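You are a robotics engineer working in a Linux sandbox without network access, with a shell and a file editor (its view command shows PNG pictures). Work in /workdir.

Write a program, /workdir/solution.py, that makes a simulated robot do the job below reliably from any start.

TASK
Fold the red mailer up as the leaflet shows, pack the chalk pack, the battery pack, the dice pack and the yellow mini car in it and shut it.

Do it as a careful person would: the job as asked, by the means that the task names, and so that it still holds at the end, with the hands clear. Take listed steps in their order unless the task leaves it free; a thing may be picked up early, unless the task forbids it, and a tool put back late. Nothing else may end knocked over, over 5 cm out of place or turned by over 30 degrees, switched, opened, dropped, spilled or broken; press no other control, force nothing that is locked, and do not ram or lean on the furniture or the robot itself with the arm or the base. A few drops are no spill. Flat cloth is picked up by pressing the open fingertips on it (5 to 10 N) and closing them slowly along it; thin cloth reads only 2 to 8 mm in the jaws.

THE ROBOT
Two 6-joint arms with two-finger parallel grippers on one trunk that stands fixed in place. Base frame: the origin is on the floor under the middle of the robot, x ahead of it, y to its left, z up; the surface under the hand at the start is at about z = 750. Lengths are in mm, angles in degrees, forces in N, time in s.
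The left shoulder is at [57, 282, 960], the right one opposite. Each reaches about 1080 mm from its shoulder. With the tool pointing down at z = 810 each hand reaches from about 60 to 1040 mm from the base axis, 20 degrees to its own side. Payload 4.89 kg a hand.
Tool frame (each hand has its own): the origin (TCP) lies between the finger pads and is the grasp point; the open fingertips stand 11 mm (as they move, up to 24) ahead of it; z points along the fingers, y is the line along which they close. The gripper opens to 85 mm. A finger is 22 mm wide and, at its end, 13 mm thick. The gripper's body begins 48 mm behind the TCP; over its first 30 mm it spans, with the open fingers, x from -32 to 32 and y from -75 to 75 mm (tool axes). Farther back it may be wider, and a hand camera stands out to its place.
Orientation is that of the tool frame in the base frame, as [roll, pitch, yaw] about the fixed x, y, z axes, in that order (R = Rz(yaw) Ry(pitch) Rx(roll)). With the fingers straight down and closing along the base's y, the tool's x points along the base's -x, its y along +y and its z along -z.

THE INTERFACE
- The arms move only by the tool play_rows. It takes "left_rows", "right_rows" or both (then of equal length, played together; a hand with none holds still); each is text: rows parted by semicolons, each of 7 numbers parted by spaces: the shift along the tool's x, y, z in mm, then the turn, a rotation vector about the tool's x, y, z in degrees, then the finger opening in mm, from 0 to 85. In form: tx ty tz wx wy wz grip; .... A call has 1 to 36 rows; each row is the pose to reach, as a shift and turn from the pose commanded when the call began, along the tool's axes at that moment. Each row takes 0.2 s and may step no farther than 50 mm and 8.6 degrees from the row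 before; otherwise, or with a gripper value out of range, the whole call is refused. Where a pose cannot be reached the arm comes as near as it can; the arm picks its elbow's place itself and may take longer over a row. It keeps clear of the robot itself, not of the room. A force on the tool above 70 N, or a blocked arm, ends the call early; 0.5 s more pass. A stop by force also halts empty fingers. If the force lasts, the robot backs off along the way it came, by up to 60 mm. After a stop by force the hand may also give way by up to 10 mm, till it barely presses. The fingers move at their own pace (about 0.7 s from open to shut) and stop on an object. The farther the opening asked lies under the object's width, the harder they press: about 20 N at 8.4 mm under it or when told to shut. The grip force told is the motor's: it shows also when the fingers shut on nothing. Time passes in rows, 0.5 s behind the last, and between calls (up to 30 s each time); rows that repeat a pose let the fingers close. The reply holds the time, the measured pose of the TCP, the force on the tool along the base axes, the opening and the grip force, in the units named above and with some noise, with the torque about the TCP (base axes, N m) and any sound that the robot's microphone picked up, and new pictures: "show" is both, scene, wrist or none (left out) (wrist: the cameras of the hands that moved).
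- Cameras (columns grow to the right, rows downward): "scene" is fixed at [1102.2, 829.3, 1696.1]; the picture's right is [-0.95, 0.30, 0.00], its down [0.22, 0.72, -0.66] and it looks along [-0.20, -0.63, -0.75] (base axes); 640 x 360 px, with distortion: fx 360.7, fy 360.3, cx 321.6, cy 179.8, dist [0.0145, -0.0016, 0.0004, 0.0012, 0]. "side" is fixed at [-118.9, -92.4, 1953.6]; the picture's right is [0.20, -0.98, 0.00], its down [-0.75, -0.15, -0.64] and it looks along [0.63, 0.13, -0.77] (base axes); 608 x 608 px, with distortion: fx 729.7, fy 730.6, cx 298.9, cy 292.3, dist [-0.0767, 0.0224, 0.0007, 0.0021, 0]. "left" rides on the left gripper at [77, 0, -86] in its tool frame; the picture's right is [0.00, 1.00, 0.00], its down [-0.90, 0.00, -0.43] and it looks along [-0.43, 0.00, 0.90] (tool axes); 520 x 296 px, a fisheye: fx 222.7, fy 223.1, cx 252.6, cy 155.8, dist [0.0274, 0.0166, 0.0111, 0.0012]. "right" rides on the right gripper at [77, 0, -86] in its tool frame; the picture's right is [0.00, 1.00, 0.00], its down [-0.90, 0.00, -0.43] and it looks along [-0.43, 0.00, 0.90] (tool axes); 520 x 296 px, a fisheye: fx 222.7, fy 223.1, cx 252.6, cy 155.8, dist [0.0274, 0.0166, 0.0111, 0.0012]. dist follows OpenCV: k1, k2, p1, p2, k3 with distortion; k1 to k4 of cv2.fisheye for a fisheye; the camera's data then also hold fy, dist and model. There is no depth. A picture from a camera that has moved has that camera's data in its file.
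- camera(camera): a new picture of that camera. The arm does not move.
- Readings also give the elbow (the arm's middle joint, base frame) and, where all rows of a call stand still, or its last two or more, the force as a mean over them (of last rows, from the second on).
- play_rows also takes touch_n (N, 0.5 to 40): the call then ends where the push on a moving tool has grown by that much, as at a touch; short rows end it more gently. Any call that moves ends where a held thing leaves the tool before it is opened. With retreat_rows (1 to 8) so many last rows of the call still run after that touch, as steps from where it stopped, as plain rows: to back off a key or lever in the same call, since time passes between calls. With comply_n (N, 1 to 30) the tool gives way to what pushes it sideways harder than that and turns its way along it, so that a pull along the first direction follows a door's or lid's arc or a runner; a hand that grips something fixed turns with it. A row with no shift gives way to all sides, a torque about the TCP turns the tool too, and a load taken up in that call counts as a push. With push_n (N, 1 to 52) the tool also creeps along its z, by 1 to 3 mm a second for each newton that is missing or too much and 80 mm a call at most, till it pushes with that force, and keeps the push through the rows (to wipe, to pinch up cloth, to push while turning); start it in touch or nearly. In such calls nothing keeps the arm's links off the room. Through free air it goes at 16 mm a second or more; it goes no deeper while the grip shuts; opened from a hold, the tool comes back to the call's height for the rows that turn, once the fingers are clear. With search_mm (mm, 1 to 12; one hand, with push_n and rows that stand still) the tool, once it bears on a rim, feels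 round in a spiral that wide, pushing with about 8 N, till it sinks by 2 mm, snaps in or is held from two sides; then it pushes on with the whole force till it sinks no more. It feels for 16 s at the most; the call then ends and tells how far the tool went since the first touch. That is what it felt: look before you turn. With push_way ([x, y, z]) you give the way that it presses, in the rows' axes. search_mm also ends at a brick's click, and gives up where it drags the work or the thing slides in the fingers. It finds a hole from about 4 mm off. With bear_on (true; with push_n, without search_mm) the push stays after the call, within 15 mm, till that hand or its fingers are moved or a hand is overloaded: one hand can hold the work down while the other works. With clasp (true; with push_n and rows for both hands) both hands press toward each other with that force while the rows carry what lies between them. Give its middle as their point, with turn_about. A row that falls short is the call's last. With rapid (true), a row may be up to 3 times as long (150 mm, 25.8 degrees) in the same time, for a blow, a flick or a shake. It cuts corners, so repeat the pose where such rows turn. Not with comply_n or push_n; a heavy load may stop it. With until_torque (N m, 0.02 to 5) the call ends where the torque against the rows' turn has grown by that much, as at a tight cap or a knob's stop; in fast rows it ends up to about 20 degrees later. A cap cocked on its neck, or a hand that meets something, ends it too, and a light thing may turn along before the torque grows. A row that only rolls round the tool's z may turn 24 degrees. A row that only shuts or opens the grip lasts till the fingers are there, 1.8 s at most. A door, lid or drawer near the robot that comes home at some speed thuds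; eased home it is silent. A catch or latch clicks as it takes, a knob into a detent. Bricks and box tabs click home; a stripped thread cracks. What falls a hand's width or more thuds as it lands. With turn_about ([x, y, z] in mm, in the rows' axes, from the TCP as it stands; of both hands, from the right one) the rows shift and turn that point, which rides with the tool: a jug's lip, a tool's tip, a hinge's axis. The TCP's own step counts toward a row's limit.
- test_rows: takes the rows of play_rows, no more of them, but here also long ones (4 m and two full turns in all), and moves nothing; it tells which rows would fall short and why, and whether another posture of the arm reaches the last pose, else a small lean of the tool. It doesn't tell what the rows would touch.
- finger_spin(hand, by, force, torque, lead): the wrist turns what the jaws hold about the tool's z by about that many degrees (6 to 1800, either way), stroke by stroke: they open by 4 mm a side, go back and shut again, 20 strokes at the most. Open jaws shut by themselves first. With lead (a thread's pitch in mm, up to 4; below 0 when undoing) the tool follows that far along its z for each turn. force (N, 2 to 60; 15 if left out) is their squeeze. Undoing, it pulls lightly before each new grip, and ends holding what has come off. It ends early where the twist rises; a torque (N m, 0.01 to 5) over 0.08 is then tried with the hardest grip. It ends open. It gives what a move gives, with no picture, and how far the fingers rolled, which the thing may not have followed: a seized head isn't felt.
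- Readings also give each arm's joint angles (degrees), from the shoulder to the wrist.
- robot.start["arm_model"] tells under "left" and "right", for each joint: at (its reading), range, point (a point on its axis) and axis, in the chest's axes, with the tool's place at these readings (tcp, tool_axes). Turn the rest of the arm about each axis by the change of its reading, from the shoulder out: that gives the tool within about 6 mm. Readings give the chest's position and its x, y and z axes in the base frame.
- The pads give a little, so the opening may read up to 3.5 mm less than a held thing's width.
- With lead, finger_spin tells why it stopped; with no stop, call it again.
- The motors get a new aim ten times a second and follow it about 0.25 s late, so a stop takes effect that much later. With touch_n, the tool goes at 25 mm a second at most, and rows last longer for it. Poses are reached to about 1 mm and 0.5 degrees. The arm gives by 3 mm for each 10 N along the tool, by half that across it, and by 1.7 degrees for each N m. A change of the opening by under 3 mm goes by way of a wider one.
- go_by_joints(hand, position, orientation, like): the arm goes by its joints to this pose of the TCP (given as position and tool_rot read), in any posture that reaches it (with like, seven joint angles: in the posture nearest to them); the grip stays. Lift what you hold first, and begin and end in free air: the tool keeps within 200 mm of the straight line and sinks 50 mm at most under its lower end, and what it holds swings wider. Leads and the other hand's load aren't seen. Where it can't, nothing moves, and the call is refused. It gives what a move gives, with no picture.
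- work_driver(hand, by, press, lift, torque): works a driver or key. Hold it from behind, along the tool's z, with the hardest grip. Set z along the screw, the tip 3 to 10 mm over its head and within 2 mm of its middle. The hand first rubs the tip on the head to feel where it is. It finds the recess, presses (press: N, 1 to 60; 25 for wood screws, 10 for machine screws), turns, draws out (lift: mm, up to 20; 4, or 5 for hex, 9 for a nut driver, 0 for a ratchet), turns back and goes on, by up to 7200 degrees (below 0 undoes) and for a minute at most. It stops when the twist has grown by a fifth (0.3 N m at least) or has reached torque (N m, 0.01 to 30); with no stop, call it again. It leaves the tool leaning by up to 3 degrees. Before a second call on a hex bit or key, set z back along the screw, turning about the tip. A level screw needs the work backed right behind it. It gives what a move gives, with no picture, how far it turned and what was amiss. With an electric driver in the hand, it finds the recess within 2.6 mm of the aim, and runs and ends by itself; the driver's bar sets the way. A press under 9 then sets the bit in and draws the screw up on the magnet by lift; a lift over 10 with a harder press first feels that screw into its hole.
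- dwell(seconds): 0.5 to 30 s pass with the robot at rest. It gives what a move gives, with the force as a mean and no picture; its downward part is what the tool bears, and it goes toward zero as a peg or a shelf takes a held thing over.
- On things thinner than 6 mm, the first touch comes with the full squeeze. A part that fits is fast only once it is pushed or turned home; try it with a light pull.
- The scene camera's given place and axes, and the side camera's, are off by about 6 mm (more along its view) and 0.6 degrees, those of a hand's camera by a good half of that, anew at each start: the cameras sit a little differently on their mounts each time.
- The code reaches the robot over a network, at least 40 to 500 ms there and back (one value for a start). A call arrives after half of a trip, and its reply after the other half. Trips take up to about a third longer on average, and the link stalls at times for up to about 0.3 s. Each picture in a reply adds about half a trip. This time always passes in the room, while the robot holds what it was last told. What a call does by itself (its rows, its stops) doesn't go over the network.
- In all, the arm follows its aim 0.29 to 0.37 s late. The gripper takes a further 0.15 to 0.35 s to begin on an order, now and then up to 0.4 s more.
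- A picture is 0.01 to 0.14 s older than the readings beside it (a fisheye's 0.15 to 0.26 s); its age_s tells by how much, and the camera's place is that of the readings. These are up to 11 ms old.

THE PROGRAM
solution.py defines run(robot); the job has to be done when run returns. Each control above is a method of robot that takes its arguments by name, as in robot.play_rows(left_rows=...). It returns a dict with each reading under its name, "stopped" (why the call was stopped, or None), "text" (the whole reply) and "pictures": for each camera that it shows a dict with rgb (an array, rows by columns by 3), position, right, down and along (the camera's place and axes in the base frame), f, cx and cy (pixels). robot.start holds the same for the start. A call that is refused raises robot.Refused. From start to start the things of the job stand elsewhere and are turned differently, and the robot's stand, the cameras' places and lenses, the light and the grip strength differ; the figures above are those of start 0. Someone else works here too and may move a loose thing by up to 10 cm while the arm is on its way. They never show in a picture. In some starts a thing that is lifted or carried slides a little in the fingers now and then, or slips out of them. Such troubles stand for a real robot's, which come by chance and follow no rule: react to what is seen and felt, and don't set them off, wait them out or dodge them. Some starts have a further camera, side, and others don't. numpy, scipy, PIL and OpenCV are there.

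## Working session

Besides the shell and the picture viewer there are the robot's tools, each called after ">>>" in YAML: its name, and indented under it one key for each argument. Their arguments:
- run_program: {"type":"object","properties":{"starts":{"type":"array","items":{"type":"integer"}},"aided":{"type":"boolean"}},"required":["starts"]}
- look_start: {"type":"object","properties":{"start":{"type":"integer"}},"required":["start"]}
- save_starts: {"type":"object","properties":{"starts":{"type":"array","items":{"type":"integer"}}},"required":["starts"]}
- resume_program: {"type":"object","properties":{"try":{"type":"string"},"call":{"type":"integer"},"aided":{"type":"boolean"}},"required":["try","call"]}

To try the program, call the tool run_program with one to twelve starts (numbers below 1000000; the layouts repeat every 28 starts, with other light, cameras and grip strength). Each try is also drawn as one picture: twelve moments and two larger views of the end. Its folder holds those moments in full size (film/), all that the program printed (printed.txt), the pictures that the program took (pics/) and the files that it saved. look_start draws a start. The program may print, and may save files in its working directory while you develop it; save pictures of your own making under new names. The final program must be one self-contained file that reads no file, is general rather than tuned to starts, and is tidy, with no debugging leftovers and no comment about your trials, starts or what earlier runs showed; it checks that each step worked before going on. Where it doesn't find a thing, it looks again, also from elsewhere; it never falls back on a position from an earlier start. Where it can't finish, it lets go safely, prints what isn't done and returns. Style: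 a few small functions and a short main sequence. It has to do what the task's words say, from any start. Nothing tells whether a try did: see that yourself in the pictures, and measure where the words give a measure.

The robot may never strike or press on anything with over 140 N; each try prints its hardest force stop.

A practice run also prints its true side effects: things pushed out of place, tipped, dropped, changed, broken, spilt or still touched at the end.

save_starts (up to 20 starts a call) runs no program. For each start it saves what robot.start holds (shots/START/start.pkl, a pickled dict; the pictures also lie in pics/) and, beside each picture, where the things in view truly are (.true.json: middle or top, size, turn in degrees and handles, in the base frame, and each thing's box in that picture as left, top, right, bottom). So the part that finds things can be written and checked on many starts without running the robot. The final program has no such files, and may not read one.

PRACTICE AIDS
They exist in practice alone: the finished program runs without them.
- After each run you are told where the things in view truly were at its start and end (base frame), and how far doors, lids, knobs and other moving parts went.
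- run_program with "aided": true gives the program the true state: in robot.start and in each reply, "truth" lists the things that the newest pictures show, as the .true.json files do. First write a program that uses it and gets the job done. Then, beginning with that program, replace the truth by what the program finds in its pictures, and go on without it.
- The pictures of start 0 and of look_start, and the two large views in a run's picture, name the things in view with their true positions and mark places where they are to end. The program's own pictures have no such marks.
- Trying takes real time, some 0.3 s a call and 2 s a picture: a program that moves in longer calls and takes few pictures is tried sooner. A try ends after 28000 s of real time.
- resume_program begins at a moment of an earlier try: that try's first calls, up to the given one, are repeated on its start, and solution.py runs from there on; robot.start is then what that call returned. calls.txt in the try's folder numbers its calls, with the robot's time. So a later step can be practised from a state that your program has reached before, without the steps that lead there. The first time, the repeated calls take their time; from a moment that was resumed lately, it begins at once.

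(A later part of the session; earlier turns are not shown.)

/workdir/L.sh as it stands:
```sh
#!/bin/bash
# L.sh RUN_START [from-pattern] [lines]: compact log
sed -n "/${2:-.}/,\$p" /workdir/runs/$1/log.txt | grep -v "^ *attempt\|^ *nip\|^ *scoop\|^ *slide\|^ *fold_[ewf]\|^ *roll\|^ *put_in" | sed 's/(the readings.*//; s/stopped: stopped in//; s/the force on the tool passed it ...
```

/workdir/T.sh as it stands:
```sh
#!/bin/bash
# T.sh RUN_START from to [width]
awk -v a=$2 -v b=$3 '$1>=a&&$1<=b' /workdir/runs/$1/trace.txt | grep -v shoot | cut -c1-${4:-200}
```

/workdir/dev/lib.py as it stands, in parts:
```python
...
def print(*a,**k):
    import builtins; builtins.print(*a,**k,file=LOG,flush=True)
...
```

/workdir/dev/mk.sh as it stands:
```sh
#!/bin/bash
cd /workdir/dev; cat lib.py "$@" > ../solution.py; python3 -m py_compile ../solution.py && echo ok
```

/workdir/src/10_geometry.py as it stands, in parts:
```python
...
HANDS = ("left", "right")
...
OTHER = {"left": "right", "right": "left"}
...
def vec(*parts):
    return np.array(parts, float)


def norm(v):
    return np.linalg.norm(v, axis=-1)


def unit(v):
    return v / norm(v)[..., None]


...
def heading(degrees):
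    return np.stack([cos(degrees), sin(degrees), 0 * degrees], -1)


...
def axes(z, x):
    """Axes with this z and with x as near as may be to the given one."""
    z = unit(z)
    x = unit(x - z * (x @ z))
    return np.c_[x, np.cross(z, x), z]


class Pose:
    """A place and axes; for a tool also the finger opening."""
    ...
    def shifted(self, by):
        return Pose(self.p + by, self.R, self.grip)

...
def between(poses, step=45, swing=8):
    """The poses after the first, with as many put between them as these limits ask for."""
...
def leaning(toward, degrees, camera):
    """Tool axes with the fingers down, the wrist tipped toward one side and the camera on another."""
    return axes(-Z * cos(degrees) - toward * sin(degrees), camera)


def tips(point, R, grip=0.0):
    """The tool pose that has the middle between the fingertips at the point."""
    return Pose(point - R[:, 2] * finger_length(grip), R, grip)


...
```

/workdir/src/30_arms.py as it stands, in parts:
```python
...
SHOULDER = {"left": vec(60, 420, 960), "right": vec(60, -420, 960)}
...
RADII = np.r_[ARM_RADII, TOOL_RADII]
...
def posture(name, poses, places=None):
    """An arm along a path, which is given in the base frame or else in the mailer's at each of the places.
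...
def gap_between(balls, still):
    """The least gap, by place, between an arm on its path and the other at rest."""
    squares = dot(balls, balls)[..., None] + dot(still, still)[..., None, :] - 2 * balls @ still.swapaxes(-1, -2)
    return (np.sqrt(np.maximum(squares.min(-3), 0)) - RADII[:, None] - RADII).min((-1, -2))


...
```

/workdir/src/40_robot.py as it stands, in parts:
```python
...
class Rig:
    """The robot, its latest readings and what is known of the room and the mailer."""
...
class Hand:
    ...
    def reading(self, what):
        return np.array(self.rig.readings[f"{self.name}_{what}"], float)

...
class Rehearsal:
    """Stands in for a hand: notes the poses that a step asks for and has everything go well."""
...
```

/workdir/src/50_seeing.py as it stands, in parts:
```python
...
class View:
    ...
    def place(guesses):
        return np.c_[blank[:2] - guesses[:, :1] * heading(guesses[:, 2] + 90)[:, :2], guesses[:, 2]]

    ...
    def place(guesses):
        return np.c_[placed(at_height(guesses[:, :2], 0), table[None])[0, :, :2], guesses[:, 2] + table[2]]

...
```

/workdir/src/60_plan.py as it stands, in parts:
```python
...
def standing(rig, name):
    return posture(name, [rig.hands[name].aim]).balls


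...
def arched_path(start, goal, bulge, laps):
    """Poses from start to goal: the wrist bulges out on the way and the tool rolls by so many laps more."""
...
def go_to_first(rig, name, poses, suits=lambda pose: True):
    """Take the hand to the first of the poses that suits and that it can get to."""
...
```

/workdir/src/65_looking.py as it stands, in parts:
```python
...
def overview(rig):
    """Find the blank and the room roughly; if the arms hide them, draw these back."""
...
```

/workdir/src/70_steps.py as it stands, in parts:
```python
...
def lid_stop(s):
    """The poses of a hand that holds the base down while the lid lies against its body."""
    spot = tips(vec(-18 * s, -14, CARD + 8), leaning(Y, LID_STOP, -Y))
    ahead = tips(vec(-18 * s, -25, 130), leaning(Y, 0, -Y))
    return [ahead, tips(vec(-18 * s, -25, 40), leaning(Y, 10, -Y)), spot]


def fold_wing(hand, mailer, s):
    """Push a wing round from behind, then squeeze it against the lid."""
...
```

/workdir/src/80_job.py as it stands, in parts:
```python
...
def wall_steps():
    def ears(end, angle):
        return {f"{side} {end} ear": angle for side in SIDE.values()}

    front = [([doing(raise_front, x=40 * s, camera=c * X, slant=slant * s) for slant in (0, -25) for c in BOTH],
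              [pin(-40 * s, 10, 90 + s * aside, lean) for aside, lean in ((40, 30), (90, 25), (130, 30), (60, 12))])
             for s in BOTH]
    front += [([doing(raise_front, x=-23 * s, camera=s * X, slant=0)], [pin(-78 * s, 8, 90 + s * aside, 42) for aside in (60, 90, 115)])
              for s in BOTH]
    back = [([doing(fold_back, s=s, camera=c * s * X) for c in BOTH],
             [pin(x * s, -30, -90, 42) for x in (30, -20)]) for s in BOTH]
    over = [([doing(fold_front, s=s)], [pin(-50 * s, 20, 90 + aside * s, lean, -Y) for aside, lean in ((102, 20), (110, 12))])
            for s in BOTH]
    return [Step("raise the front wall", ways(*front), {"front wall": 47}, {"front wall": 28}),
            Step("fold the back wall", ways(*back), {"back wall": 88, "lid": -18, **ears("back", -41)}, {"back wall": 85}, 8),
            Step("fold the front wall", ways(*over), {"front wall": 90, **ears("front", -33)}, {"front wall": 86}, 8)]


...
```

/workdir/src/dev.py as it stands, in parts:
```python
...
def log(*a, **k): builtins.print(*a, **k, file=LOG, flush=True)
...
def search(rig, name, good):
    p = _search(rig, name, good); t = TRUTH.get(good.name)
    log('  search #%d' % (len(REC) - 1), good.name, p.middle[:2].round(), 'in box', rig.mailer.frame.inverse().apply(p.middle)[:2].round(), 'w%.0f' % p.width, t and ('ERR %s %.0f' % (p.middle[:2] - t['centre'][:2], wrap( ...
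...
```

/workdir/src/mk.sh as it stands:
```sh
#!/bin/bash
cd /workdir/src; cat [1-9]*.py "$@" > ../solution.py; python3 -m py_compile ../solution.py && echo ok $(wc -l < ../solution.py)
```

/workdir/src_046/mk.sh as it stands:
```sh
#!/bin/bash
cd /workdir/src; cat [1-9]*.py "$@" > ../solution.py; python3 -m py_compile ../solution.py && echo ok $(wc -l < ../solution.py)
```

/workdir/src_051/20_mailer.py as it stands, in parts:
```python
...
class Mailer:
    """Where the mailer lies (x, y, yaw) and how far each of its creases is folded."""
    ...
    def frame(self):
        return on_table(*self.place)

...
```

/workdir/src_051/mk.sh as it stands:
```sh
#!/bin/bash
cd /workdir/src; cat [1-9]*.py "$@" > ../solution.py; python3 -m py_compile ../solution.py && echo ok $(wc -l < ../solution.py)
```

```bash
cd /workdir; grep -E "^(453|491|490|489) " runs/052_start56/trace.txt | cut -c1-700; grep -h -o "out of reach.*" runs/05[12]*/trace.txt | cut -c1-260 | sed 's/row [0-9]*/row N/g' | sort | uniq -c | sort -rn | head -20
```

```text
453 920 fold_wing:1461 *L [-91.8 76. 114.5] F[-1. 1. -0.6] g38.0 R [ 19.1 -13.4 6.3] F[-5.7 -4.5 39.9] g0.0 left hand out of reach, approached as far as the arm can: row 17 (row 17: the arm would meet the other arm; short by 6.0 mm and 0.0 degrees)
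489 1002 attempt:1639 L [ 45. 70.9 231.4] F[-0.2 0.1 -0.1] g29.9 *R [-38.4 -15.1 9.9] F[ 0. -0.2 -0.2] g0.1 
490 1003 attempt:1640 L [ 44.8 70.8 231.5] F[ 0.1 -0. 0.6] g29.9 *R [-36.7 -15.1 129.1] F[-0.6 -0.3 0.8] g0.1 right hand out of reach, approached as far as the arm can: row 3 (row 3: the arm would meet the other arm; short by 11.0 mm and 0.0 degrees)
491 1004 attempt:1640 L [ 44.9 70.9 231.5] F[ 0.1 0.7 -0.8] g29.9 *R [-36.7 -15.1 128.9] F[ 0.1 -0.4 1.1] g0.1 right hand out of reach, approached as far as the arm can: row 1 (row 1: the arm would meet the other arm; short by 10.0 mm and 0.0 degrees)
      1 out of reach, approached as far as the arm can: row N (row N: the arm would meet the other arm; short by 6.0 mm and 0.0 degrees)
      1 out of reach, approached as far as the arm can: row N (row N: the arm would meet the other arm; short by 5.0 mm and 3.0 degrees)
      1 out of reach, approached as far as the arm can: row N (row N: the arm would meet the other arm; short by 32.0 mm and 6.0 degrees)
      1 out of reach, approached as far as the arm can: row N (row N: the arm would meet the other arm; short by 30.0 mm and 0.0 degrees)
      1 out of reach, approached as far as the arm can: row N (row N: the arm would meet the other arm; short by 28.0 mm and 5.0 degrees)
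      1 out of reach, approached as far as the arm can: row N (row N: the arm would meet the other arm; short by 21.0 mm and 0.0 degrees)
      1 out of reach, approached as far as the arm can: row N (row N: the arm would meet the other arm; short by 15.0 mm and 8.0 degrees)
      1 out of reach, approached as far as the arm can: row N (row N: the arm would meet the other arm; short by 12.0 mm and 0.0 degrees)
      1 out of reach, approached as far as the arm can: row N (row N: the arm would meet the other arm; short by 11.0 mm and 6.0 degrees)
      1 out of reach, approached as far as the arm can: row N (row N: the arm would meet the other arm; short by 11.0 mm and 0.0 degrees)
      1 out of reach, approached as far as the arm can: row N (row N: the arm would meet the other arm; short by 10.0 mm and 0.0 degrees)
      1 out of reach, approached as far as the arm can: row N (row N: the arm can't take that pose from this posture; short by 0.0 mm and 5.0 degrees)
      1 out of reach, approached as far as the arm can: row N (row N: the arm can't take that pose from this posture; short by 0.0 mm and 4.0 degrees)
      1 out of reach, approached as far as the arm can: row N (row N: the arm can't take that pose from this posture; short by 0.0 mm and 3.0 degrees)
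```

```bash
cd /workdir; grep -H "out of reach" runs/05[012]*/trace.txt runs/046*/trace.txt | sed 's/runs\///; s/\/trace.txt//; s/F\[[^]]*\]//g; s/out of reach, approached as far as the arm can//' | cut -c1-250
```

```text
051_start28:1035 2050 back_out:505 L [113.4 -12.7 45. ]  g38.7 *R [ 0.9 -35.8 107.9]  g85.1 right hand : row 1 (row 1: the arm can't take that pose from this posture; short by 0.0 mm and 4.0 degrees)
051_start28:1102 2178 back_out:505 L [114.5 -15.9 45.4]  g38.2 *R [ 39.4 -35.1 110.9]  g85.7 right hand : row 1 (row 1: the arm can't take that pose from this posture; short by 0.0 mm and 3.0 degrees)
051_start28:1175 2310 back_out:505 L [113.5 -13.6 45.2]  g39.0 *R [ 0.3 -37.5 110.2]  g85.1 right hand : row 1 (row 1: the arm can't take that pose from this posture; short by 0.0 mm and 5.0 degrees)
051_start51:680 1540 put_in:1505 *L [-23.7 63. 111.2]  g33.2 R [-101.6 47. 360.3]  g85.0 left hand : row 15 (row 15: the arm would meet the other arm; short by 21.0 mm and 0.0 degrees)
051_start51:681 1541 put_in:1505 *L [-23.5 63.2 111.1]  g33.2 R [-101.4 47.2 360.3]  g85.0 left hand : row 1 (row 1: the arm would meet the other arm; short by 30.0 mm and 0.0 degrees)
051_start51:683 1545 put_back:1493 *L [-58.8 149.6 158.2]  g33.2 R [-101.6 47. 360.4]  g85.0 left hand : row 8 (row 8: the arm would meet the other arm; short by 5.0 mm and 3.0 degrees)
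051_start51:684 1546 put_back:1493 *L [-58.6 149.5 158. ]  g33.2 R [-101.6 47. 360.4]  g85.0 left hand : row 1 (row 1: the arm would meet the other arm; short by 11.0 mm and 6.0 degrees)
051_start51:685 1547 put_back:1493 *L [-58.6 149.5 158. ]  g33.2 R [-101.5 47. 360.4]  g85.0 left hand : row 1 (row 1: the arm would meet the other arm; short by 15.0 mm and 8.0 degrees)
052_start53:138 295 fold_front:1374 L [-49.1 20.3 3.4]  g0.0 *R [ 78.7 -95.8 130.8]  g17.3 right hand : row 10 (row 10: the arm would meet the other arm; short by 32.0 mm and 6.0 degrees)
052_start53:139 296 fold_front:1374 L [-49.1 20.3 3.4]  g0.0 *R [ 77.2 -98.5 128.4]  g0.1 right hand : row 1 (row 1: the arm would meet the other arm; short by 28.0 mm and 5.0 degrees)
052_start53:140 298 back_out:529 L [-49.1 20.4 3.4]  g0.0 *R [ 77.2 -98.5 128.4]  g0.1 right hand : row 1 (row 1: the arm would meet the other arm; short by 12.0 mm and 0.0 degrees)
052_start56:453 920 fold_wing:1461 *L [-91.8 76. 114.5]  g38.0 R [ 19.1 -13.4 6.3]  g0.0 left hand : row 17 (row 17: the arm would meet the other arm; short by 6.0 mm and 0.0 degrees)
052_start56:490 1003 attempt:1640 L [ 44.8 70.8 231.5]  g29.9 *R [-36.7 -15.1 129.1]  g0.1 right hand : row 3 (row 3: the arm would meet the other arm; short by 11.0 mm and 0.0 degrees)
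052_start56:491 1004 attempt:1640 L [ 44.9 70.9 231.5]  g29.9 *R [-36.7 -15.1 128.9]  g0.1 right hand : row 1 (row 1: the arm would meet the other arm; short by 10.0 mm and 0.0 degrees)
```

```bash
cd /workdir; cat dev/load.py dev/rec2.py dev/t_plan.py dev/ed.py mk.sh; ls dev; cat runs/052_start56/calls.txt | sed -n 450,456p | cut -c1-300
```

```text
import glob,sys,pickle,json,time
sys.path.insert(0,'/workdir/src')
exec(''.join(open(f).read() for f in sorted(glob.glob('/workdir/src/[1-9]*.py'))))
from fake import Fake,truth
np.set_printoptions(precision=1, suppress=True, linewidth=200)
def sheet(T,C,f='/workdir/pics/s.png'):
    h=max(t.shape[0] for t in T); w=max(t.shape[1] for t in T)
    T=[np.pad(t,((0,h-t.shape[0]),(0,w-t.shape[1]),(0,0))) for t in T]
    while len(T)%C: T.append(T[0]*0)
    cv2.imwrite(f,np.vstack([np.hstack(T[i:i+C]) for i in range(0,len(T),C)])[...,::-1])
def img(v): return np.ascontiguousarray(np.clip(255*(v.rgb*.55)**.8,0,255).astype(np.uint8))
def dots(im,uv,c,k=1):
    for u,w in np.reshape(uv,(-1,2)):
        if abs(u)<1e4 and abs(w)<1e4: cv2.circle(im,(int(round((u+.5)*k*8-4)),int(round((w+.5)*k*8-4))),6,c,-1,cv2.LINE_AA,3)
from load import *
import os
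class Rec:
    def __init__(s,run):
        s.dir=f'/workdir/runs/{run}'; s.looks=pickle.load(open(s.dir+'/looks.pkl','rb')); s.start=int(run.split('start')[1])
        View.sights.clear(); s.rig=Rig(Fake(s.start if os.path.exists(f'/workdir/shots/{s.start}') else s.start%28))
        s.files={}
        for f in glob.glob(s.dir+'/pics/*.json'):
            if 'true' in f: continue
            j=json.load(open(f)); c=f[:-5].split('_')[-1]; s.files.setdefault(c,[]).append((int(os.path.basename(f).split('_')[0]),f[:-5]+'.png',j))
        for c in s.files: s.files[c].sort(key=lambda t:t[0])
        s.map={}; pos={c:1 for c in s.files}
        for i,l in enumerate(s.looks):
            for c,p in zip(l['cameras'],l['pics']):
                k=pos[c]
                while k<len(s.files[c]) and not(np.allclose(s.files[c][k][2]['position'],p['position'],atol=.06) and abs(s.files[c][k][2].get('age_s',0)-p.get('age_s',0))<.006): k+=1
                if k<len(s.files[c]): s.map[i,c]=s.files[c][k][1]; pos[c]=k+1
    def views(s,i,cams=None,mounts=None):
        l=s.looks[i]; rig=s.rig
        for n,(p,R,g) in l['aims'].items(): rig.readings.update({n+'_position':p,n+'_tool_rot':Rotation.from_matrix(R).as_euler('xyz',True),n+'_opening':g})
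        for k,m in (mounts or l['mounts']).items(): rig.mounts[k][:]=m
        rig.room=l['room'] and Room(*l['room']); rig.mailer=Mailer(l['place'],l['angles'])
        return [View(rig,c,dict(p,rgb=cv2.imread(s.map[i,c])[...,::-1])) for c,p in zip(l['cameras'],l['pics']) if not cams or c in cams]
    def true(s,i):
        T=s.looks[i]['truth']; t=T['red mailer']
        return Mailer([*t['centre'][:2],t['yaw']],{n:T['red mailer '+n]['now'] for n in CREASES if 'red mailer '+n in T})
def overlay(v,m,k=1.4,reach=4):
    im=img(v); im[v.card==0]=im[v.card==0]*.6+np.array([0,0,90]); im=cv2.resize(im,None,fx=k,fy=k,interpolation=cv2.INTER_CUBIC)
    F=faces_toward(v,m)
    for n in PANELS: dots(im,v.project(F[n].apply(RIMS[n][0][::2])),(255,255,255),k)
    p,_,e,_,_=outline_errors(v,m,reach); dots(im,v.project(p[abs(e)<1.5]),(0,255,0),k); dots(im,v.project(p[abs(e)>=1.5]),(255,255,0),k); return im
def draw_room(v,room,k=1.4):
    im=cv2.resize(img(v),None,fx=k,fy=k,interpolation=cv2.INTER_CUBIC); line=np.arange(-900,900,20)[:,None]*X; F=on_table(*room.table)
    dots(im,v.project(F.apply(line)),(255,255,0),k); dots(im,v.project(F.apply(line+DEPTH*Y)),(0,255,255),k)
    a,b=rim_pairs(SHEET,(0,)); dots(im,v.project(leaflet_sheet(room.leaflet).apply(a)),(0,255,0),k)
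    a,b=rim_pairs(BOARD,(0,)); dots(im,v.project(on_table(*room.board).apply(a+9*Z)),(255,0,255),k); return im
from load import *
import resource
R=pickle.load(open('rooms.pkl','rb'))
def true_room(s):
    t=truth(s); m=t['red mailer']; b=t['goods board']
    ta,le,_=R[s]
    return Room(ta,le,vec(*b['centre'][:2],b['yaw'])),Mailer([*m['centre'][:2],m['yaw']])
Hand.felt=lambda s,d:20.
Hand.snap=Rehearsal.snap=lambda s:None
def _look(s,expected=()): s.rig.mailer.angles.update(expected)
Hand.look=_look
STATE={}
def survey(rig,expected=()):
    for n in HANDS:
        if not watch(rig,n): STATE['out'].append('nowatch'+n[0])
def search(rig,name,good):
    if STATE.get(good.name): return Spot(rig.mailer.frame.p,0,30)
    t=truth(STATE['s'])[good.name]; return Spot(vec(*t['centre'][:2],TABLE),t['yaw'],good.size[1])
import load; load.search=search; load.survey=lambda r: (survey(r),STATE['out'].append('+'))
_req=Hand.require
Hand.require=lambda s,c,t: None if any(w in t for w in('missed','slipped','in the way','in the way of the h','does not go','way of the lid')) else _req(s,c,t)
def sim(s):
    STATE.clear(); STATE['s']=s; out=STATE['out']=[]; rig=Rig(Fake(s)); rig.room,rig.mailer=true_room(s); survey(rig); t0=time.time()
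    out.append('%s edge %.0f'%(rig.mailer.place.round(),on_table(*rig.room.table).inverse().apply(rig.mailer.frame.p)[1]))
    steps=[*wall_steps(),*side_steps(),tuck_step(),*packing_steps(rig.room),shut_step()]
    for i,step in enumerate(steps):
        tried=[]; en=8
        for k in range(8):
            fit=sorted(ways_that_fit(rig,step,en),key=tried.count)
            try:
                if fit and k%4<3:
                    tried.append(fit[0]); mg=rate_ways(rig.room,step,rig.mailer,rig.mailer.place[None]).max()
                    step.attempt(rig,fit[0]); rig.mailer.angles.update(step.result); out.append('%d%s%.0f'%(i,fit[0].hand[0],mg))
                    if isinstance(step,Packing): STATE[step.good.name]=1
                    survey(rig); break
                else:
                    move_mailer(rig,steps[i:],[rig.mailer.place] if fit else [],en); out.append('->%s'%rig.mailer.place.round())
            except Trouble as e:
                out.append('!%d %s'%(i,e))
                if 'no room' in str(e):
                    en-=4
                    if en<0: k=9; break
            survey(rig)
        else: k=9
        if k==9: out.append('FAIL'); break
    print(s,' '.join(out),'cpu %.0f sim %.0f mem %.0f'%(time.time()-t0,rig.readings['time_s'],resource.getrusage(0).ru_maxrss/1e3),flush=True)
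if __name__=='__main__':
    for s in [int(a) for a in sys.argv[1:]]: sim(s)
def sub(f,a,b):
    f='/workdir/src/'+f; s=open(f).read(); assert s.count(a)==1,(f,a,s.count(a)); open(f,'w').write(s.replace(a,b))
e1.py
e10.py
e11.py
e12.py
e13.py
e14.py
e15.py
e16.py
e17.py
e18.py
e19.py
e2.py
e3.py
e4.py
e5.py
e6.py
e7.py
e8.py
e9.py
ed.py
kin.py
lib.py
load.py
maps.py
mk.sh
outl.npy
rec.py
rec2.py
room0.py
rooms.pkl
s6.py
sheet.py
show.sh
st1.py
t_best.py
t_cal.py
t_card.py
t_dis.py
t_good.py
t_map.py
t_out.py
t_ov.py
t_pins.py
t_plan.py
t_room.py
t_tab.py
t_terms.py
t_top.py
t_trk.py
t_v.py
t_why.py
trk.pkl
vis.py
450 913.4 s camera
451 913.7 s camera
452 915.4 s play_rows
453 920.1 s play_rows
454 921.8 s play_rows
455 936.4 s dwell
456 939.2 s play_rowscat: mk.sh: No such file or directory
```

```bash
cd /workdir/dev; cat > t_arm.py <<'E'
from load import *
N=['ua0','ua1','ua2','el','f3','f5','f8','cuff','kn-','kn+','w-','w+30','w+80','t','t','f','f','b','b','body','cam']
def rep(a,b):
    A=posture('left',[a]).balls[0,0]; B=posture('right',[b]).balls[0,0]
    D=norm(A[:,None]-B[None])-RADII[:,None]-RADII
    for k in np.argsort(D.ravel())[:5]: i,j=divmod(k,len(RADII)); print('   L',N[i],'R',N[j],'%.0f'%D[i,j])
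m=Mailer((714,106,22),{'back wall':90,'lid':-19})
h=Rehearsal(); fold_wing(h,m,-1)
print('wing'); rep(m.frame@h.poses[8],m.frame@lid_stop(-1)[-1]); print(); rep(m.frame@h.poses[9],m.frame@lid_stop(-1)[-1])
L=pickle.load(open('/workdir/runs/052_start53/looks.pkl','rb'))
for l in L:
    if 128<l['call']<146: print(l['call'],l['place'],{k:v[0] for k,v in l['aims'].items()})
l=[l for l in L if l['call']>140][0]
E
OMP_NUM_THREADS=1 python3 t_arm.py; cd ..; ./T.sh 052_start53 125 145 150;  ./L.sh 052_start53 "FOLD THE FRONT" 8
```

```text
wing
   L b R kn- 16
   L body R kn- 34
   L t R b 46
   L b R kn+ 49
   L f R kn- 53

   L b R kn- 2
   L body R kn- 14
   L t R b 23
   L b R kn+ 27
   L w+80 R kn- 31
133 [ 639.8   95.8 -131.6] {'left': array([692.5, 127.6, 910.7]), 'right': array([ 543.2,  -62.6, 1084.3])}
129 277 attempt:1628 *L [-50.8 20. 138.5] F[ 0. -1.6 0.5] g0.0 R [176.9 32.8 325. ] F[ 0.5 0.2 -0.6] g85.2 
134 286 attempt:1631 *L [-48.9 20.1 11. ] F[0.5 0.2 0.7] g0.0 R [177.2 32.8 324.9] F[0.1 0.8 0.5] g85.2 
135 287 attempt:1632 *L [-49. 20.1 11.3] F[-0.6 0.1 0.5] g0.0 R [177.2 32.8 324.9] F[ 0.3 -0.2 0.2] g85.2 
136 289 bear_down:506 *L [-49. 20.2 3.3] F[ 7.8 -9.7 40.5] g0.0 R [178.2 32.2 325.8] F[1. 0.1 0.6] g85.2 
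137 291 bear_down:507 *L [-49.1 20.2 3.4] F[ 5.6 -4.1 39.7] g0.0 R [178.2 32.3 325.7] F[-0.6 1. 0.3] g85.2 
138 295 fold_front:1374 L [-49.1 20.3 3.4] F[ 2.5 -5.2 40.4] g0.0 *R [ 78.7 -95.8 130.8] F[-0.3 0.2 0.4] g17.3 right hand out of reach, approached as 
139 296 fold_front:1374 L [-49.1 20.3 3.4] F[ 3. -4.7 40.5] g0.0 *R [ 77.2 -98.5 128.4] F[ 0. 0.7 -0.2] g0.1 right hand out of reach, approached as fa
140 298 back_out:529 L [-49.1 20.4 3.4] F[ 2.6 -5. 40.8] g0.0 *R [ 77.2 -98.5 128.4] F[-0.2 0.9 -0.4] g0.1 right hand out of reach, approached as far 
141 298 attempt:1639 *L [-48.1 17.4 14.4] F[-0.6 0.4 0.3] g0.0 R [ 76.9 -98.4 128.2] F[-0.6 0. 0.6] g0.1 
142 300 attempt:1640 *L [-49.2 20.6 142.5] F[ 0.8 0. -0.8] g0.0 R [ 76.8 -98.4 128. ] F[-0.1 -1. -1. ] g0.1 
143 303 go_to_first:1039 *L [ 1.1 -74.4 356.2] F[-0.9 0.8 0.9] g85.2 R [ 76.8 -98.4 128. ] F[ 0.2 0.6 -0.4] g0.1 
144 304 go_to_first:1039 *L [ 3.8 -72.1 360.3] F[-0.2 0.2 -0.5] g85.2 R [ 76.8 -98.4 128.1] F[ 0.5 -0.4 -0.5] g0.1 
145 308 go_to_first:1039 L [ 3.8 -71.8 360.1] F[-0.4 -0.1 -0.5] g85.2 *R [168.9 62.3 243.1] F[ 1. -0.6 0.3] g85.3 
FOLD THE FRONT WALL way 1 right c128 t271
  TROUBLE the right hand fell short c142
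 survey #19 c150 [ 640. 96. -132.] .96 fw=46 ERR [ 0.2 -0.8 -0.6] TRUE fw=46
FOLD THE FRONT WALL way 4 left c150 t310
 survey #22 c176 [ 640. 96. -132.] .95 fw=93 rfe=-37 lfe=-36 ERR [-0.5 0.2 0.1] TRUE fw=94 rfe=-38 lfe=-38
FOLD THE RIGHT EARS way 1 right c176 t385
 survey #26 c211 [ 642. 96. -132.] .96 rfe=89 rbe=85 fw=87 bw=86 ERR [-0.5 -0.3 -0. ] TRUE fw=87 bw=86 rfe=91 rbe=86
FOLD THE LEFT EARS way 0 left c211 t460
```

```bash
cd /workdir/src; cat mk.sh; cat > /tmp/exp.py <<'E'

def run(robot):
    rig = Rig(robot); overview(rig); rng = np.random.default_rng(int(abs(rig.mailer.place[0]) * 10)); data = []
    def random_pose(name, middle, spread):
        for _ in range(5000):
            b = rng.uniform(0, 360); R = leaning(heading(b), rng.uniform(0, 50), heading(rng.uniform(0, 360)))
            pose = tips(middle + rng.uniform(-1, 1, 3) * spread, R, rng.choice([0, 40, 85]))
            if posture(name, [pose]).slack.min() > 25: yield pose
    try:
        for k in range(8):
            holder, worker = HANDS[k % 2], HANDS[1 - k % 2]
            b = 60 if worker == 'left' else -60
            go_to_first(rig, holder, [Pose(SHOULDER[holder] + 380 * heading(-b) + 150 * Z, axes(-Z, -heading(-b)), 85)])
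            go_to_first(rig, worker, [Pose(SHOULDER[worker] + 450 * heading(0.) + 150 * Z, axes(-Z, -heading(0.)), 85)])
            if not go_to_first(rig, holder, random_pose(holder, vec(620, 50, 900), vec(120, 120, 20))): continue
            H, W = rig.hands[holder], rig.hands[worker]; still = standing(rig, holder); n = 0
            for goal in random_pose(worker, H.aim.p + Z * 40, vec(170, 170, 100)):
                g = gap_between(posture(worker, [goal]).balls, still)[0]
                if not -25 < g < -10: continue
                for _ in range(20):
                    away = unit(rng.normal(size=3)); line = [goal.shifted(away * d) for d in range(125, -1, -5)]
                    if gap_between(posture(worker, line[:1]).balls, still)[0] > 85 and posture(worker, line).slack.min() > 15: break
                else: continue
                for up in (100, 250):
                    path = arched_path(W.aim, line[0], up * Z, 0)[1:-1]
                    if gap_between(posture(worker, between([W.aim] + path + line[:1], 30, 20)).balls, still)[0] > 80 and posture(worker, between([W.aim] + path + line[:1], 30, 20)).slack.min() > 5: break
                else: continue
                rows = (path + line)
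                if len(rows) > 36: continue
                try: r = robot.test_rows(**{worker + '_rows': '; '.join(map(W.row_text, rows))})
                except robot.Refused as e: log('refused', e); continue
                data.append(dict(holder=holder, held=(H.aim.p, H.aim.R, H.aim.grip), now=(W.aim.p, W.aim.R, W.aim.grip), rows=[(q.p, q.R, q.grip) for q in rows], text=r['text'], joints=H.reading('joint angles')))
                n += 1
                if n >= 45: break
            log(k, n); pickle.dump(data, open('arms.pkl', 'wb'))
    except Exception: log(traceback.format_exc())
E
./mk.sh dev.py /tmp/exp.py
```

```text
#!/bin/bash
cd /workdir/src; cat [1-9]*.py "$@" > ../solution.py; python3 -m py_compile ../solution.py && echo ok $(wc -l < ../solution.py)
ok 1956
```

>>> run_program:
  starts: [1,19]

```text
start 1: the program ran to its end; ended at 402 s after 328 calls; force stops 0; side effects: none; picture: runs/053_start1/film.png
truly, at the start (base frame, mm): red mailer middle [664.0, 185.0, 751.0], turned -135.0 degrees; chalk pack middle [592.0, -312.0, 767.0], turned -14.0 degrees; red mailer inside top [667.0, 182.0, 753.0], turned -135.0 degrees; battery pack middle [605.0, -243.0, 767.0], turned -7.0 degrees; dice pack middle [618.0, -174.0, 768.0], turned -1.0 degrees; yellow mini car middle [579.0, -380.0, 769.0], turned -17.0 degrees; goods board middle [599.0, -277.0, 754.0], turned -11.0 degrees; red mailer right outer wall middle [570.0, 91.0, 751.0], turned to -0.0 degrees (shut 90.0, open 0.0); red mailer right wall top middle [547.0, 67.0, 751.0], turned to 0.0 degrees (shut 90.0, open 0.0); red mailer right front ear middle [516.0, 156.0, 751.0], turned to -0.0 degrees (shut 90.0, open 0.0); red mailer right inner wall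 middle [524.0, 45.0, 751.0], turned to 0.0 degrees (shut 90.0, open 0.0); red mailer right back ear middle [636.0, 37.0, 751.0], turned to 0.0 degrees (shut 90.0, open 0.0); red mailer front wall middle [604.0, 245.0, 751.0], turned to -0.0 degrees (shut 90.0, open 0.0); red mailer back wall middle [725.0, 124.0, 751.0], turned to -0.0 degrees (shut 90.0, open 0.0); red mailer right lid wing middle [705.0, -17.0, 751.0], turned to 0.0 degrees (shut 90.0, open 0.0); red mailer lid middle [785.0, 64.0, 751.0], turned to -0.0 degrees (shut 90.0, open 0.0)
truly, at the end (base frame, mm): red mailer middle [664.0, 185.0, 751.0], turned -135.0 degrees; chalk pack middle [592.0, -312.0, 767.0], turned -14.0 degrees; red mailer inside top [667.0, 182.0, 753.0], turned -135.0 degrees; battery pack middle [605.0, -243.0, 767.0], turned -7.0 degrees; dice pack middle [618.0, -174.0, 768.0], turned -1.0 degrees; yellow mini car middle [579.0, -380.0, 769.0], turned -17.0 degrees; red mailer right outer wall middle [570.0, 91.0, 751.0], turned to -0.0 degrees (shut 90.0, open 0.0); red mailer right wall top middle [547.0, 67.0, 751.0], turned to 0.0 degrees (shut 90.0, open 0.0); red mailer right inner wall middle [524.0, 45.0, 751.0], turned to 0.0 degrees (shut 90.0, open 0.0); red mailer right back ear middle [636.0, 37.0, 751.0], turned to 0.0 degrees (shut 90.0, open 0.0); red mailer right front ear middle [516.0, 156.0, 751.0], turned to -0.0 degrees (shut 90.0, open 0.0); red mailer back wall middle [725.0, 124.0, 751.0], turned to -0.0 degrees (shut 90.0, open 0.0); red mailer right lid wing middle [705.0, -17.0, 751.0], turned to 0.0 degrees (shut 90.0, open 0.0); red mailer front wall middle [604.0, 245.0, 751.0], turned to -0.0 degrees (shut 90.0, open 0.0); red mailer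 lid middle [785.0, 64.0, 751.0], turned to -0.0 degrees (shut 90.0, open 0.0); red mailer left outer wall middle [758.0, 279.0, 751.0], turned to -0.0 degrees (shut 90.0, open 0.0)
truly, parts that move: red mailer right outer wall turns from 90 (shut) to 0 (open) degrees: -0 at the start, -0 to -0 on the way, -0 at the end; red mailer right wall top turns from 90 (shut) to 0 (open) degrees: 0 at the start, 0 to 0 on the way, 0 at the end; red mailer right front ear turns from 90 (shut) to 0 (open) degrees: -0 at the start, -0 to -0 on the way, -0 at the end; red mailer right inner wall turns from 90 (shut) to 0 (open) degrees: 0 at the start, 0 to 0 on the way, 0 at the end; red mailer right back ear turns from 90 (shut) to 0 (open) degrees: 0 at the start, 0 to 0 on the way, 0 at the end; red mailer front wall turns from 90 (shut) to 0 (open) degrees: -0 at the start, -0 to -0 on the way, -0 at the end; red mailer back wall turns from 90 (shut) to 0 (open) degrees: -0 at the start, -0 to -0 on the way, -0 at the end; red mailer right lid wing turns from 90 (shut) to 0 (open) degrees: 0 at the start, 0 to 0 on the way, 0 at the end

start 19: the program ran to its end; ended at 254 s after 356 calls; force stops 0; side effects: none; picture: runs/053_start19/film.png
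truly, at the start (base frame, mm): red mailer middle [685.0, 70.0, 751.0], turned -166.0 degrees; chalk pack middle [514.0, -242.0, 767.0], turned 52.0 degrees; red mailer inside top [686.0, 66.0, 753.0], turned -166.0 degrees; battery pack middle [456.0, -202.0, 767.0], turned 58.0 degrees; dice pack middle [399.0, -161.0, 768.0], turned 64.0 degrees; yellow mini car middle [571.0, -282.0, 769.0], turned 49.0 degrees; goods board middle [485.0, -222.0, 754.0], turned 55.0 degrees; red mailer right front ear middle [544.0, 123.0, 751.0], turned to -0.0 degrees (shut 90.0, open 0.0); red mailer right outer wall middle [556.0, 39.0, 751.0], turned to -0.0 degrees (shut 90.0, open 0.0); red mailer right wall top middle [524.0, 31.0, 751.0], turned to 0.0 degrees (shut 90.0, open 0.0); red mailer right inner wall middle [493.0, 24.0, 751.0], turned to 0.0 degrees (shut 90.0, open 0.0); red mailer right lid wing middle [615.0, -123.0, 751.0], turned to 0.0 degrees (shut 90.0, open 0.0); red mailer front wall middle [665.0, 154.0, 751.0], turned to 0.0 degrees (shut 90.0, open 0.0); red mailer right back ear middle [584.0, -41.0, 751.0], turned to 0.0 degrees (shut 90.0, open 0.0); red mailer back wall middle [706.0, -13.0, 751.0], turned to -0.0 degrees (shut 90.0, open 0.0); red mailer tuck flap middle [745.0, -174.0, 751.0], turned to -0.0 degrees (shut 90.0, open 0.0)
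truly, at the end (base frame, mm): red mailer middle [685.0, 70.0, 751.0], turned -166.0 degrees; chalk pack middle [514.0, -242.0, 767.0], turned 52.0 degrees; red mailer inside top [686.0, 66.0, 753.0], turned -166.0 degrees; battery pack middle [456.0, -202.0, 767.0], turned 58.0 degrees; dice pack middle [399.0, -161.0, 768.0], turned 64.0 degrees; yellow mini car middle [571.0, -282.0, 769.0], turned 49.0 degrees; red mailer back wall middle [706.0, -13.0, 751.0], turned to -0.0 degrees (shut 90.0, open 0.0); red mailer lid middle [726.0, -95.0, 751.0], turned to -0.0 degrees (shut 90.0, open 0.0); red mailer right back ear middle [584.0, -41.0, 751.0], turned to 0.0 degrees (shut 90.0, open 0.0); red mailer right lid wing middle [615.0, -123.0, 751.0], turned to 0.0 degrees (shut 90.0, open 0.0); red mailer right outer wall middle [556.0, 39.0, 751.0], turned to -0.0 degrees (shut 90.0, open 0.0); red mailer tuck flap middle [745.0, -174.0, 751.0], turned to -0.0 degrees (shut 90.0, open 0.0); red mailer left lid wing middle [836.0, -69.0, 751.0], turned to 0.0 degrees (shut 90.0, open 0.0); red mailer left back ear middle [827.0, 18.0, 751.0], turned to 0.0 degrees (shut 90.0, open 0.0); red mailer right wall top middle [524.0, 31.0, 751.0], turned to 0.0 degrees (shut 90.0, open 0.0); red mailer right inner wall middle [493.0, 24.0, 751.0], turned to 0.0 degrees (shut 90.0, open 0.0)
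truly, parts that move: red mailer right front ear turns from 90 (shut) to 0 (open) degrees: -0 at the start, -0 to -0 on the way, -0 at the end; red mailer right outer wall turns from 90 (shut) to 0 (open) degrees: -0 at the start, -0 to -0 on the way, -0 at the end; red mailer right wall top turns from 90 (shut) to 0 (open) degrees: 0 at the start, 0 to 0 on the way, 0 at the end; red mailer right inner wall turns from 90 (shut) to 0 (open) degrees: 0 at the start, 0 to 0 on the way, 0 at the end; red mailer right lid wing turns from 90 (shut) to 0 (open) degrees: 0 at the start, 0 to 0 on the way, 0 at the end; red mailer front wall turns from 90 (shut) to 0 (open) degrees: 0 at the start, 0 to 0 on the way, 0 at the end; red mailer right back ear turns from 90 (shut) to 0 (open) degrees: 0 at the start, 0 to 0 on the way, 0 at the end; red mailer back wall turns from 90 (shut) to 0 (open) degrees: -0 at the start, -0 to -0 on the way, -0 at the end
```

```bash
cd /workdir/dev; cat ../runs/053_start1/log.txt | tail -12; python3 - <<'E'
import pickle,collections,re
D=pickle.load(open('../runs/053_start1/arms.pkl','rb'))+pickle.load(open('../runs/053_start19/arms.pkl','rb'))
print(len(D))
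for d in D[:3]+D[100:102]: print(len(d['rows']),d['text'][:600],'\n')
E
```

```text
0 45
1 0
2 45
3 45
4 45
5 41
6 18
7 45
599
32 every row is in reach 

36 every row is in reach 

35 every row is in reach 

34 every row is in reach 

34 left hand would fall short: row 31, 32, 33, 34 (row 31: the arm would meet the other arm; short by 5.0 mm and 0.0 degrees; no clear posture reaches the last pose from here; it does with the tool turned by [-6.0, -14.0, 0.0] degrees about the base axes) 
```

```bash
cd /workdir/dev; cat > t_arm2.py <<'E'
from load import *
import collections
N=['ua0','ua1','ua2','el','f3','f5','f8','cuff','kn-','kn+','w-','w+30','w+80','t','t','f','f','b','b','body','cam']
D=pickle.load(open('../runs/053_start1/arms.pkl','rb'))+pickle.load(open('../runs/053_start19/arms.pkl','rb'))
out=[]
for d in D:
    h=d['holder']; w=OTHER[h]; B=posture(h,[Pose(*d['held'])]).balls[0,0]
    m=re.search(r'\(row (\d+): ([^;]*);',d['text'])
    rows=[Pose(*q) for q in d['rows']]; n=len(rows)
    if m and 'other arm' not in m.group(2): continue
    k=int(m.group(1))-1 if m else None
    if k is not None and k<=n-26: print('early',k,n); continue
    out.append((h,Pose(*d['held']),rows[k if k is not None else -1],rows[k-1] if k is not None else None,d['now'][2]))
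pickle.dump([(h,(a.p,a.R,a.grip),(b.p,b.R,b.grip),c and (c.p,c.R,c.grip),g) for h,a,b,c,g in out],open('arm_b.pkl','wb'))
C=collections.defaultdict(list); F=collections.defaultdict(list)
for h,a,b,c,g in out:
    A=posture(h,[a]).balls[0,0]; B=posture(OTHER[h],[b]).balls[0,0]
    G=norm(A[:,None]-B[None])-RADII[:,None]-RADII; i,j=divmod(G.argmin(),len(RADII))
    (C if c else F)[tuple(sorted((N[i],N[j])))].append(round(G.min()))
print(len(out),sum(map(len,C.values())))
for k in sorted(set(C)|set(F),key=lambda k:-max(C[k]+[-99])): print(k,sorted(C[k])[::-1],'free',len(F[k]))
E
OMP_NUM_THREADS=1 python3 t_arm2.py
```

```text
599 318
('b', 'w+30') [19, 8, 6, 5, 5, 3, 1, 0, 0, -1, -1, -2, -2, -3, -3, -5, -5, -5, -6, -7, -7, -7, -8, -8, -9, -10, -10, -11, -12, -12, -14, -15, -17, -17, -19] free 2
('body', 'kn-') [17, 16, 15, 7] free 0
('kn-', 'w-') [17, 16, 13, 11, 11, 9, 6, 3, 3, 2, 2, 2, 2, 2, 0, 0, -1, -2, -2, -3, -3, -4, -4, -5, -6, -7, -7, -8, -8, -8, -8, -8, -9, -9, -9, -9, -9, -10, -11, -13, -15] free 0
('b', 'w-') [16, 14, 10, 3, 2, -1, -1, -3, -5, -6, -12, -15, -18] free 1
('body', 'w-') [16, 13, 9, 7, 7, 6, 6, 4, 2, 2, 1, -1] free 0
('body', 'kn+') [13, 6] free 0
('w+80', 'w-') [12, 5, 5, 4, 4, 3, 3, 1, 0, -2, -3, -5, -6] free 0
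('b', 'kn-') [11, 2, 1, 1, 0, -3, -6, -6, -7, -9] free 0
('body', 'w+80') [10] free 0
('b', 'kn+') [10, 10, 9, 7, 5, 4, 4, 2, -3, -3, -8, -10] free 0
('kn-', 'w+80') [10, 8, 6, 5, 5, -2] free 0
('kn-', 'w+30') [10, 8, 8, 7, 7, 5, 4, 2, 1, -1, -1, -2, -4, -4, -5, -8] free 0
('cam', 'kn-') [8, -3, -7] free 0
('body', 't') [7, -10] free 12
('kn+', 'w+80') [6, 0, 0, -3] free 0
('b', 'body') [4, 3, -10] free 9
('f', 'w-') [4] free 0
('b', 'w+80') [3, 1, -3, -6, -7, -8, -10, -14, -16, -17, -21] free 10
('t', 'w+80') [3, -9, -12] free 3
('w+30', 'w-') [2, 0, -1, -1, -3, -3, -4, -5, -6, -7, -7, -7, -8, -8, -9, -10, -12, -12] free 0
('b', 'b') [1, -2, -8, -14, -14, -14, -23] free 64
('kn-', 't') [0] free 0
('cam', 't') [-1, -15] free 9
('w-', 'w-') [-1, -4, -5, -8, -9, -11, -11, -11, -11, -12, -12, -13, -13, -15, -15, -15, -15] free 2
('cam', 'w-') [-2, -3, -6, -11, -13, -13, -13, -18, -20] free 0
('cam', 'w+30') [-2, -3, -4, -4, -4, -4, -5, -5, -7, -7, -7, -7, -9, -9, -9, -9, -9, -10, -11, -11, -12, -14, -15, -19, -20] free 1
('kn+', 'w-') [-3, -4, -7, -7, -8, -10, -13, -15, -15, -16] free 0
('kn+', 'w+30') [-3, -4, -4, -5, -9, -15] free 0
('b', 'cuff') [-3] free 0
('b', 'cam') [-3, -8, -9, -12, -17, -17, -17, -20] free 56
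('b', 'f') [-4, -10] free 30
('cam', 'w+80') [-6, -8, -10, -11, -11, -12, -13, -13, -16, -17] free 5
('cam', 'cuff') [-7] free 0
('f5', 'w-') [-7] free 0
('cam', 'kn+') [-8, -10, -13] free 0
('body', 'cam') [-9] free 9
('b', 't') [-11, -15] free 28
('f', 'w+80') [-13] free 0
('cam', 'cam') [-22] free 12
('cam', 'f') [] free 14
('body', 'f') [] free 2
('f', 't') [] free 7
('f', 'f') [] free 4
('t', 't') [] free 1
```

```bash
cd /workdir/dev; cat > t_arm3.py <<'E'
from load import *
from scipy.optimize import minimize
N=['ua0','ua1','ua2','el','f3','f5','f8','cuff','kn-','kn+','w-','w+30','w+80','t','t','f','f','b','b','body','cam']
D=pickle.load(open('arm_b.pkl','rb'))
def pts(h,p):
    B=posture(h,[Pose(*p)]).balls[0,0]; return B
for gripmode in (0,1):
  S=[(pts(h,a),pts(OTHER[h],(b[0],b[1],b[2] if gripmode==0 else g)),c is not None) for h,a,b,c,g in D]
  hit=np.array([s[2] for s in S]); G=np.array([norm(A[:,None]-B[None])-RADII[:,None]-RADII for A,B,_ in S])
  idx=[0,0,0,0,0,0,0,0,1,2,3,4,5,6,6,6,6,7,7,8,9]
  def gap(e): E=np.asarray(e)[idx]; return (G-E[:,None]-E).min((1,2))
  def cost(e): g=gap(e); return (g[hit]**2).sum()+(np.minimum(g[~hit],0)**2).sum()*.3
  r=minimize(cost,np.zeros(10),method='Powell'); g=gap(r.x); print(r.x, 'sd',g[hit].std(),'max',np.sort(g[hit])[-8:])
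  for e in ([10,17,10,8,4,3,0,0,6,0],[10,15,10,7,2,0,0,0,5,0]):
    g=gap(e); print(e,g[hit].mean(),g[hit].std(),np.sort(g[hit])[-12:])
E
OMP_NUM_THREADS=1 python3 t_arm3.py
```

```text
[  3.9   2.8   0.6  -4.2   0.7  -0.1 -11.6  -7.9   4.3  -9.9] sd 7.006336242386835 max [16.3 16.4 16.8 17.1 17.8 17.9 20.1 25.8]
[10, 17, 10, 8, 4, 3, 0, 0, 6, 0] -16.79526510178668 9.211040979638144 [ 0.1  0.5  0.6  0.8  1.   1.1  2.   2.3  2.5  3.6  6.2 10.8]
[10, 15, 10, 7, 2, 0, 0, 0, 5, 0] -14.5284785384652 9.136042912349778 [ 1.8  2.   2.5  3.   3.1  4.3  4.5  5.   5.1  5.6  8.2 11.8]
[  4.4   2.7   0.5  -4.2   0.7   1.2 -13.4  -9.1   4.2 -10.2] sd 6.805938810982394 max [15.4 16.  16.3 17.  17.2 17.7 18.  20.3]
[10, 17, 10, 8, 4, 3, 0, 0, 6, 0] -17.262285988285857 8.90038299061704 [-2.1 -2.  -1.3 -0.6 -0.5  1.   1.1  2.   2.3  2.5  3.6  6.2]
[10, 15, 10, 7, 2, 0, 0, 0, 5, 0] -15.014091347748378 8.879956837079751 [-0.6 -0.1  0.7  1.4  2.5  3.   4.3  4.5  5.   5.1  5.6  8.2]
```

```bash
cd /workdir/dev; cat > t_arm4.py <<'E'
from load import *
from scipy.optimize import least_squares
D=pickle.load(open('arm_b.pkl','rb'))
def parts(h,p):
    P=Pose(*p); B=posture(h,[P]).balls[0,0].astype(float)
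    link=unit(B[9]-B[8]); kn=B[8]+20*link; inward=unit(kn-B[7]); z=P.R[:,2]; w=B[10]+20*z
    return np.array([kn,link,inward,w,z,P.p,P.R[:,0],P.R[:,1],B[7],B[6],B[5]])
A=np.array([parts(h,a) for h,a,b,c,g in D]); hit=np.array([c is not None for h,a,b,c,g in D])
B=np.array([(parts(OTHER[h],b)+parts(OTHER[h],c or b))/2 for h,a,b,c,g in D])
def balls(S,q):
    kn,link,inw,w,z,p,x,y,cuff,f8,f5=S.transpose(1,0,2)
    c=[kn+q[0]*link,kn+q[1]*link,kn+q[2]*inw,w+q[3]*z,w+q[4]*z,w+q[5]*z,p+q[6]*z,p+q[7]*z+q[8]*y,p+q[7]*z-q[8]*y,p+q[9]*x+q[10]*z,cuff,f8,f5,w+q[20]*link]
    r=np.array([q[11],q[12],q[13],q[14],q[15],q[16],q[17],q[18],q[18],q[19],58,50,50,q[21]])
    return np.stack(c,1),r
def gap(q):
    a,r=balls(A,q); b,_=balls(B,q); return (norm(a[:,:,None]-b[:,None])-r[:,None]-r).min((1,2))
q0=np.array([-20,30,-40,-20,30,80,-120,-72,38,77,-90,46,46,46,48,44,42,42,34,24,-30,44.])
def res(q): g=gap(q); return np.r_[np.where(hit,g,np.minimum(g,0)),(q-q0)*.05]
r=least_squares(res,q0,loss='soft_l1',f_scale=3); g=gap(r.x); print(r.x,g[hit].std(),np.sort(g[hit])[-10:],np.sort(g[hit])[:10],np.sort(g[~hit])[:10])
E
OMP_NUM_THREADS=1 python3 t_arm4.py
```

```text
[ -29.4   41.9  -40.   -40.8   47.5   57.4 -121.6  -62.3   44.4   82.3  -90.7   46.6   46.8   46.    39.7   47.7   41.5   44.3   18.9   10.4   -5.5   46.7] 7.53169651249552 [16.6 18.5 18.7 21.  21.2 22.2 22.5 29.3 36.6 38.9] [-13.9 -12.4 -12.1 -11.6 -11.4 -11.3 -11.2 -10.9 -10.6 -10. ] [-20.2 -20.1 -17.6 -15.7 -14.3 -13.5 -12.8 -12.4 -12.2 -12.1]
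```

```bash
cd /workdir/dev; cat >> t_arm4.py <<'E'
print('capsules')
def segs(S,q):
    kn,link,inw,w,z,p,x,y,cuff,f8,f5=S.transpose(1,0,2)
    E=[(f5,cuff),(cuff,kn+q[0]*inw),(kn+q[1]*link,w+q[2]*link),(w+q[3]*z,w+q[4]*z),(w+q[4]*z,p+q[5]*z)]
    t=np.linspace(0,1,9)[:,None]
    return np.concatenate([a[:,None]+t*(b-a)[:,None] for a,b in E],1),np.repeat(q[6:11],9)
def gap(q):
    a,r=segs(A,q); b,_=segs(B,q); return (norm(a[:,:,None]-b[:,None])-r[:,None]-r).min((1,2))
for q0 in (np.array([0,0,0,0,100,-80,50,50,50,50,40.]),np.array([0,-30,0,-20,100,-30,50,50,50,50,40.])):
  r=least_squares(res,q0,loss='soft_l1',f_scale=3); g=gap(r.x); print(r.x,g[hit].std(),np.sort(g[hit])[-10:],np.sort(g[hit])[:10],np.sort(g[~hit])[:10])
E
OMP_NUM_THREADS=1 python3 t_arm4.py | tail -3
```

```text
capsules
[-36.5 -15.4  -6.1  65.5  88.2 -80.3  58.5  86.9  50.1  46.9  48.3] 13.09382179419718 [34.8 35.2 36.3 36.4 36.6 37.  40.6 41.2 43.8 46.4] [-23.7 -23.3 -19.2 -17.5 -17.  -15.9 -15.1 -14.  -13.6 -13.4] [-35.1 -28.4 -23.9 -23.4 -21.1 -18.2 -17.5 -17.2 -17.  -15.8]
[-36.  -22.5  -2.  -25.1 117.5 -83.9  40.5  81.7  46.5  44.7  49.2] 13.051123728883626 [36.  36.2 37.5 38.1 38.1 39.2 40.9 44.5 46.4 49.9] [-25.1 -25.1 -17.  -15.4 -15.2 -14.9 -14.1 -13.9 -12.7 -12.2] [-35.2 -28.3 -24.1 -20.2 -18.7 -17.9 -17.5 -16.2 -15.4 -14.8]
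```

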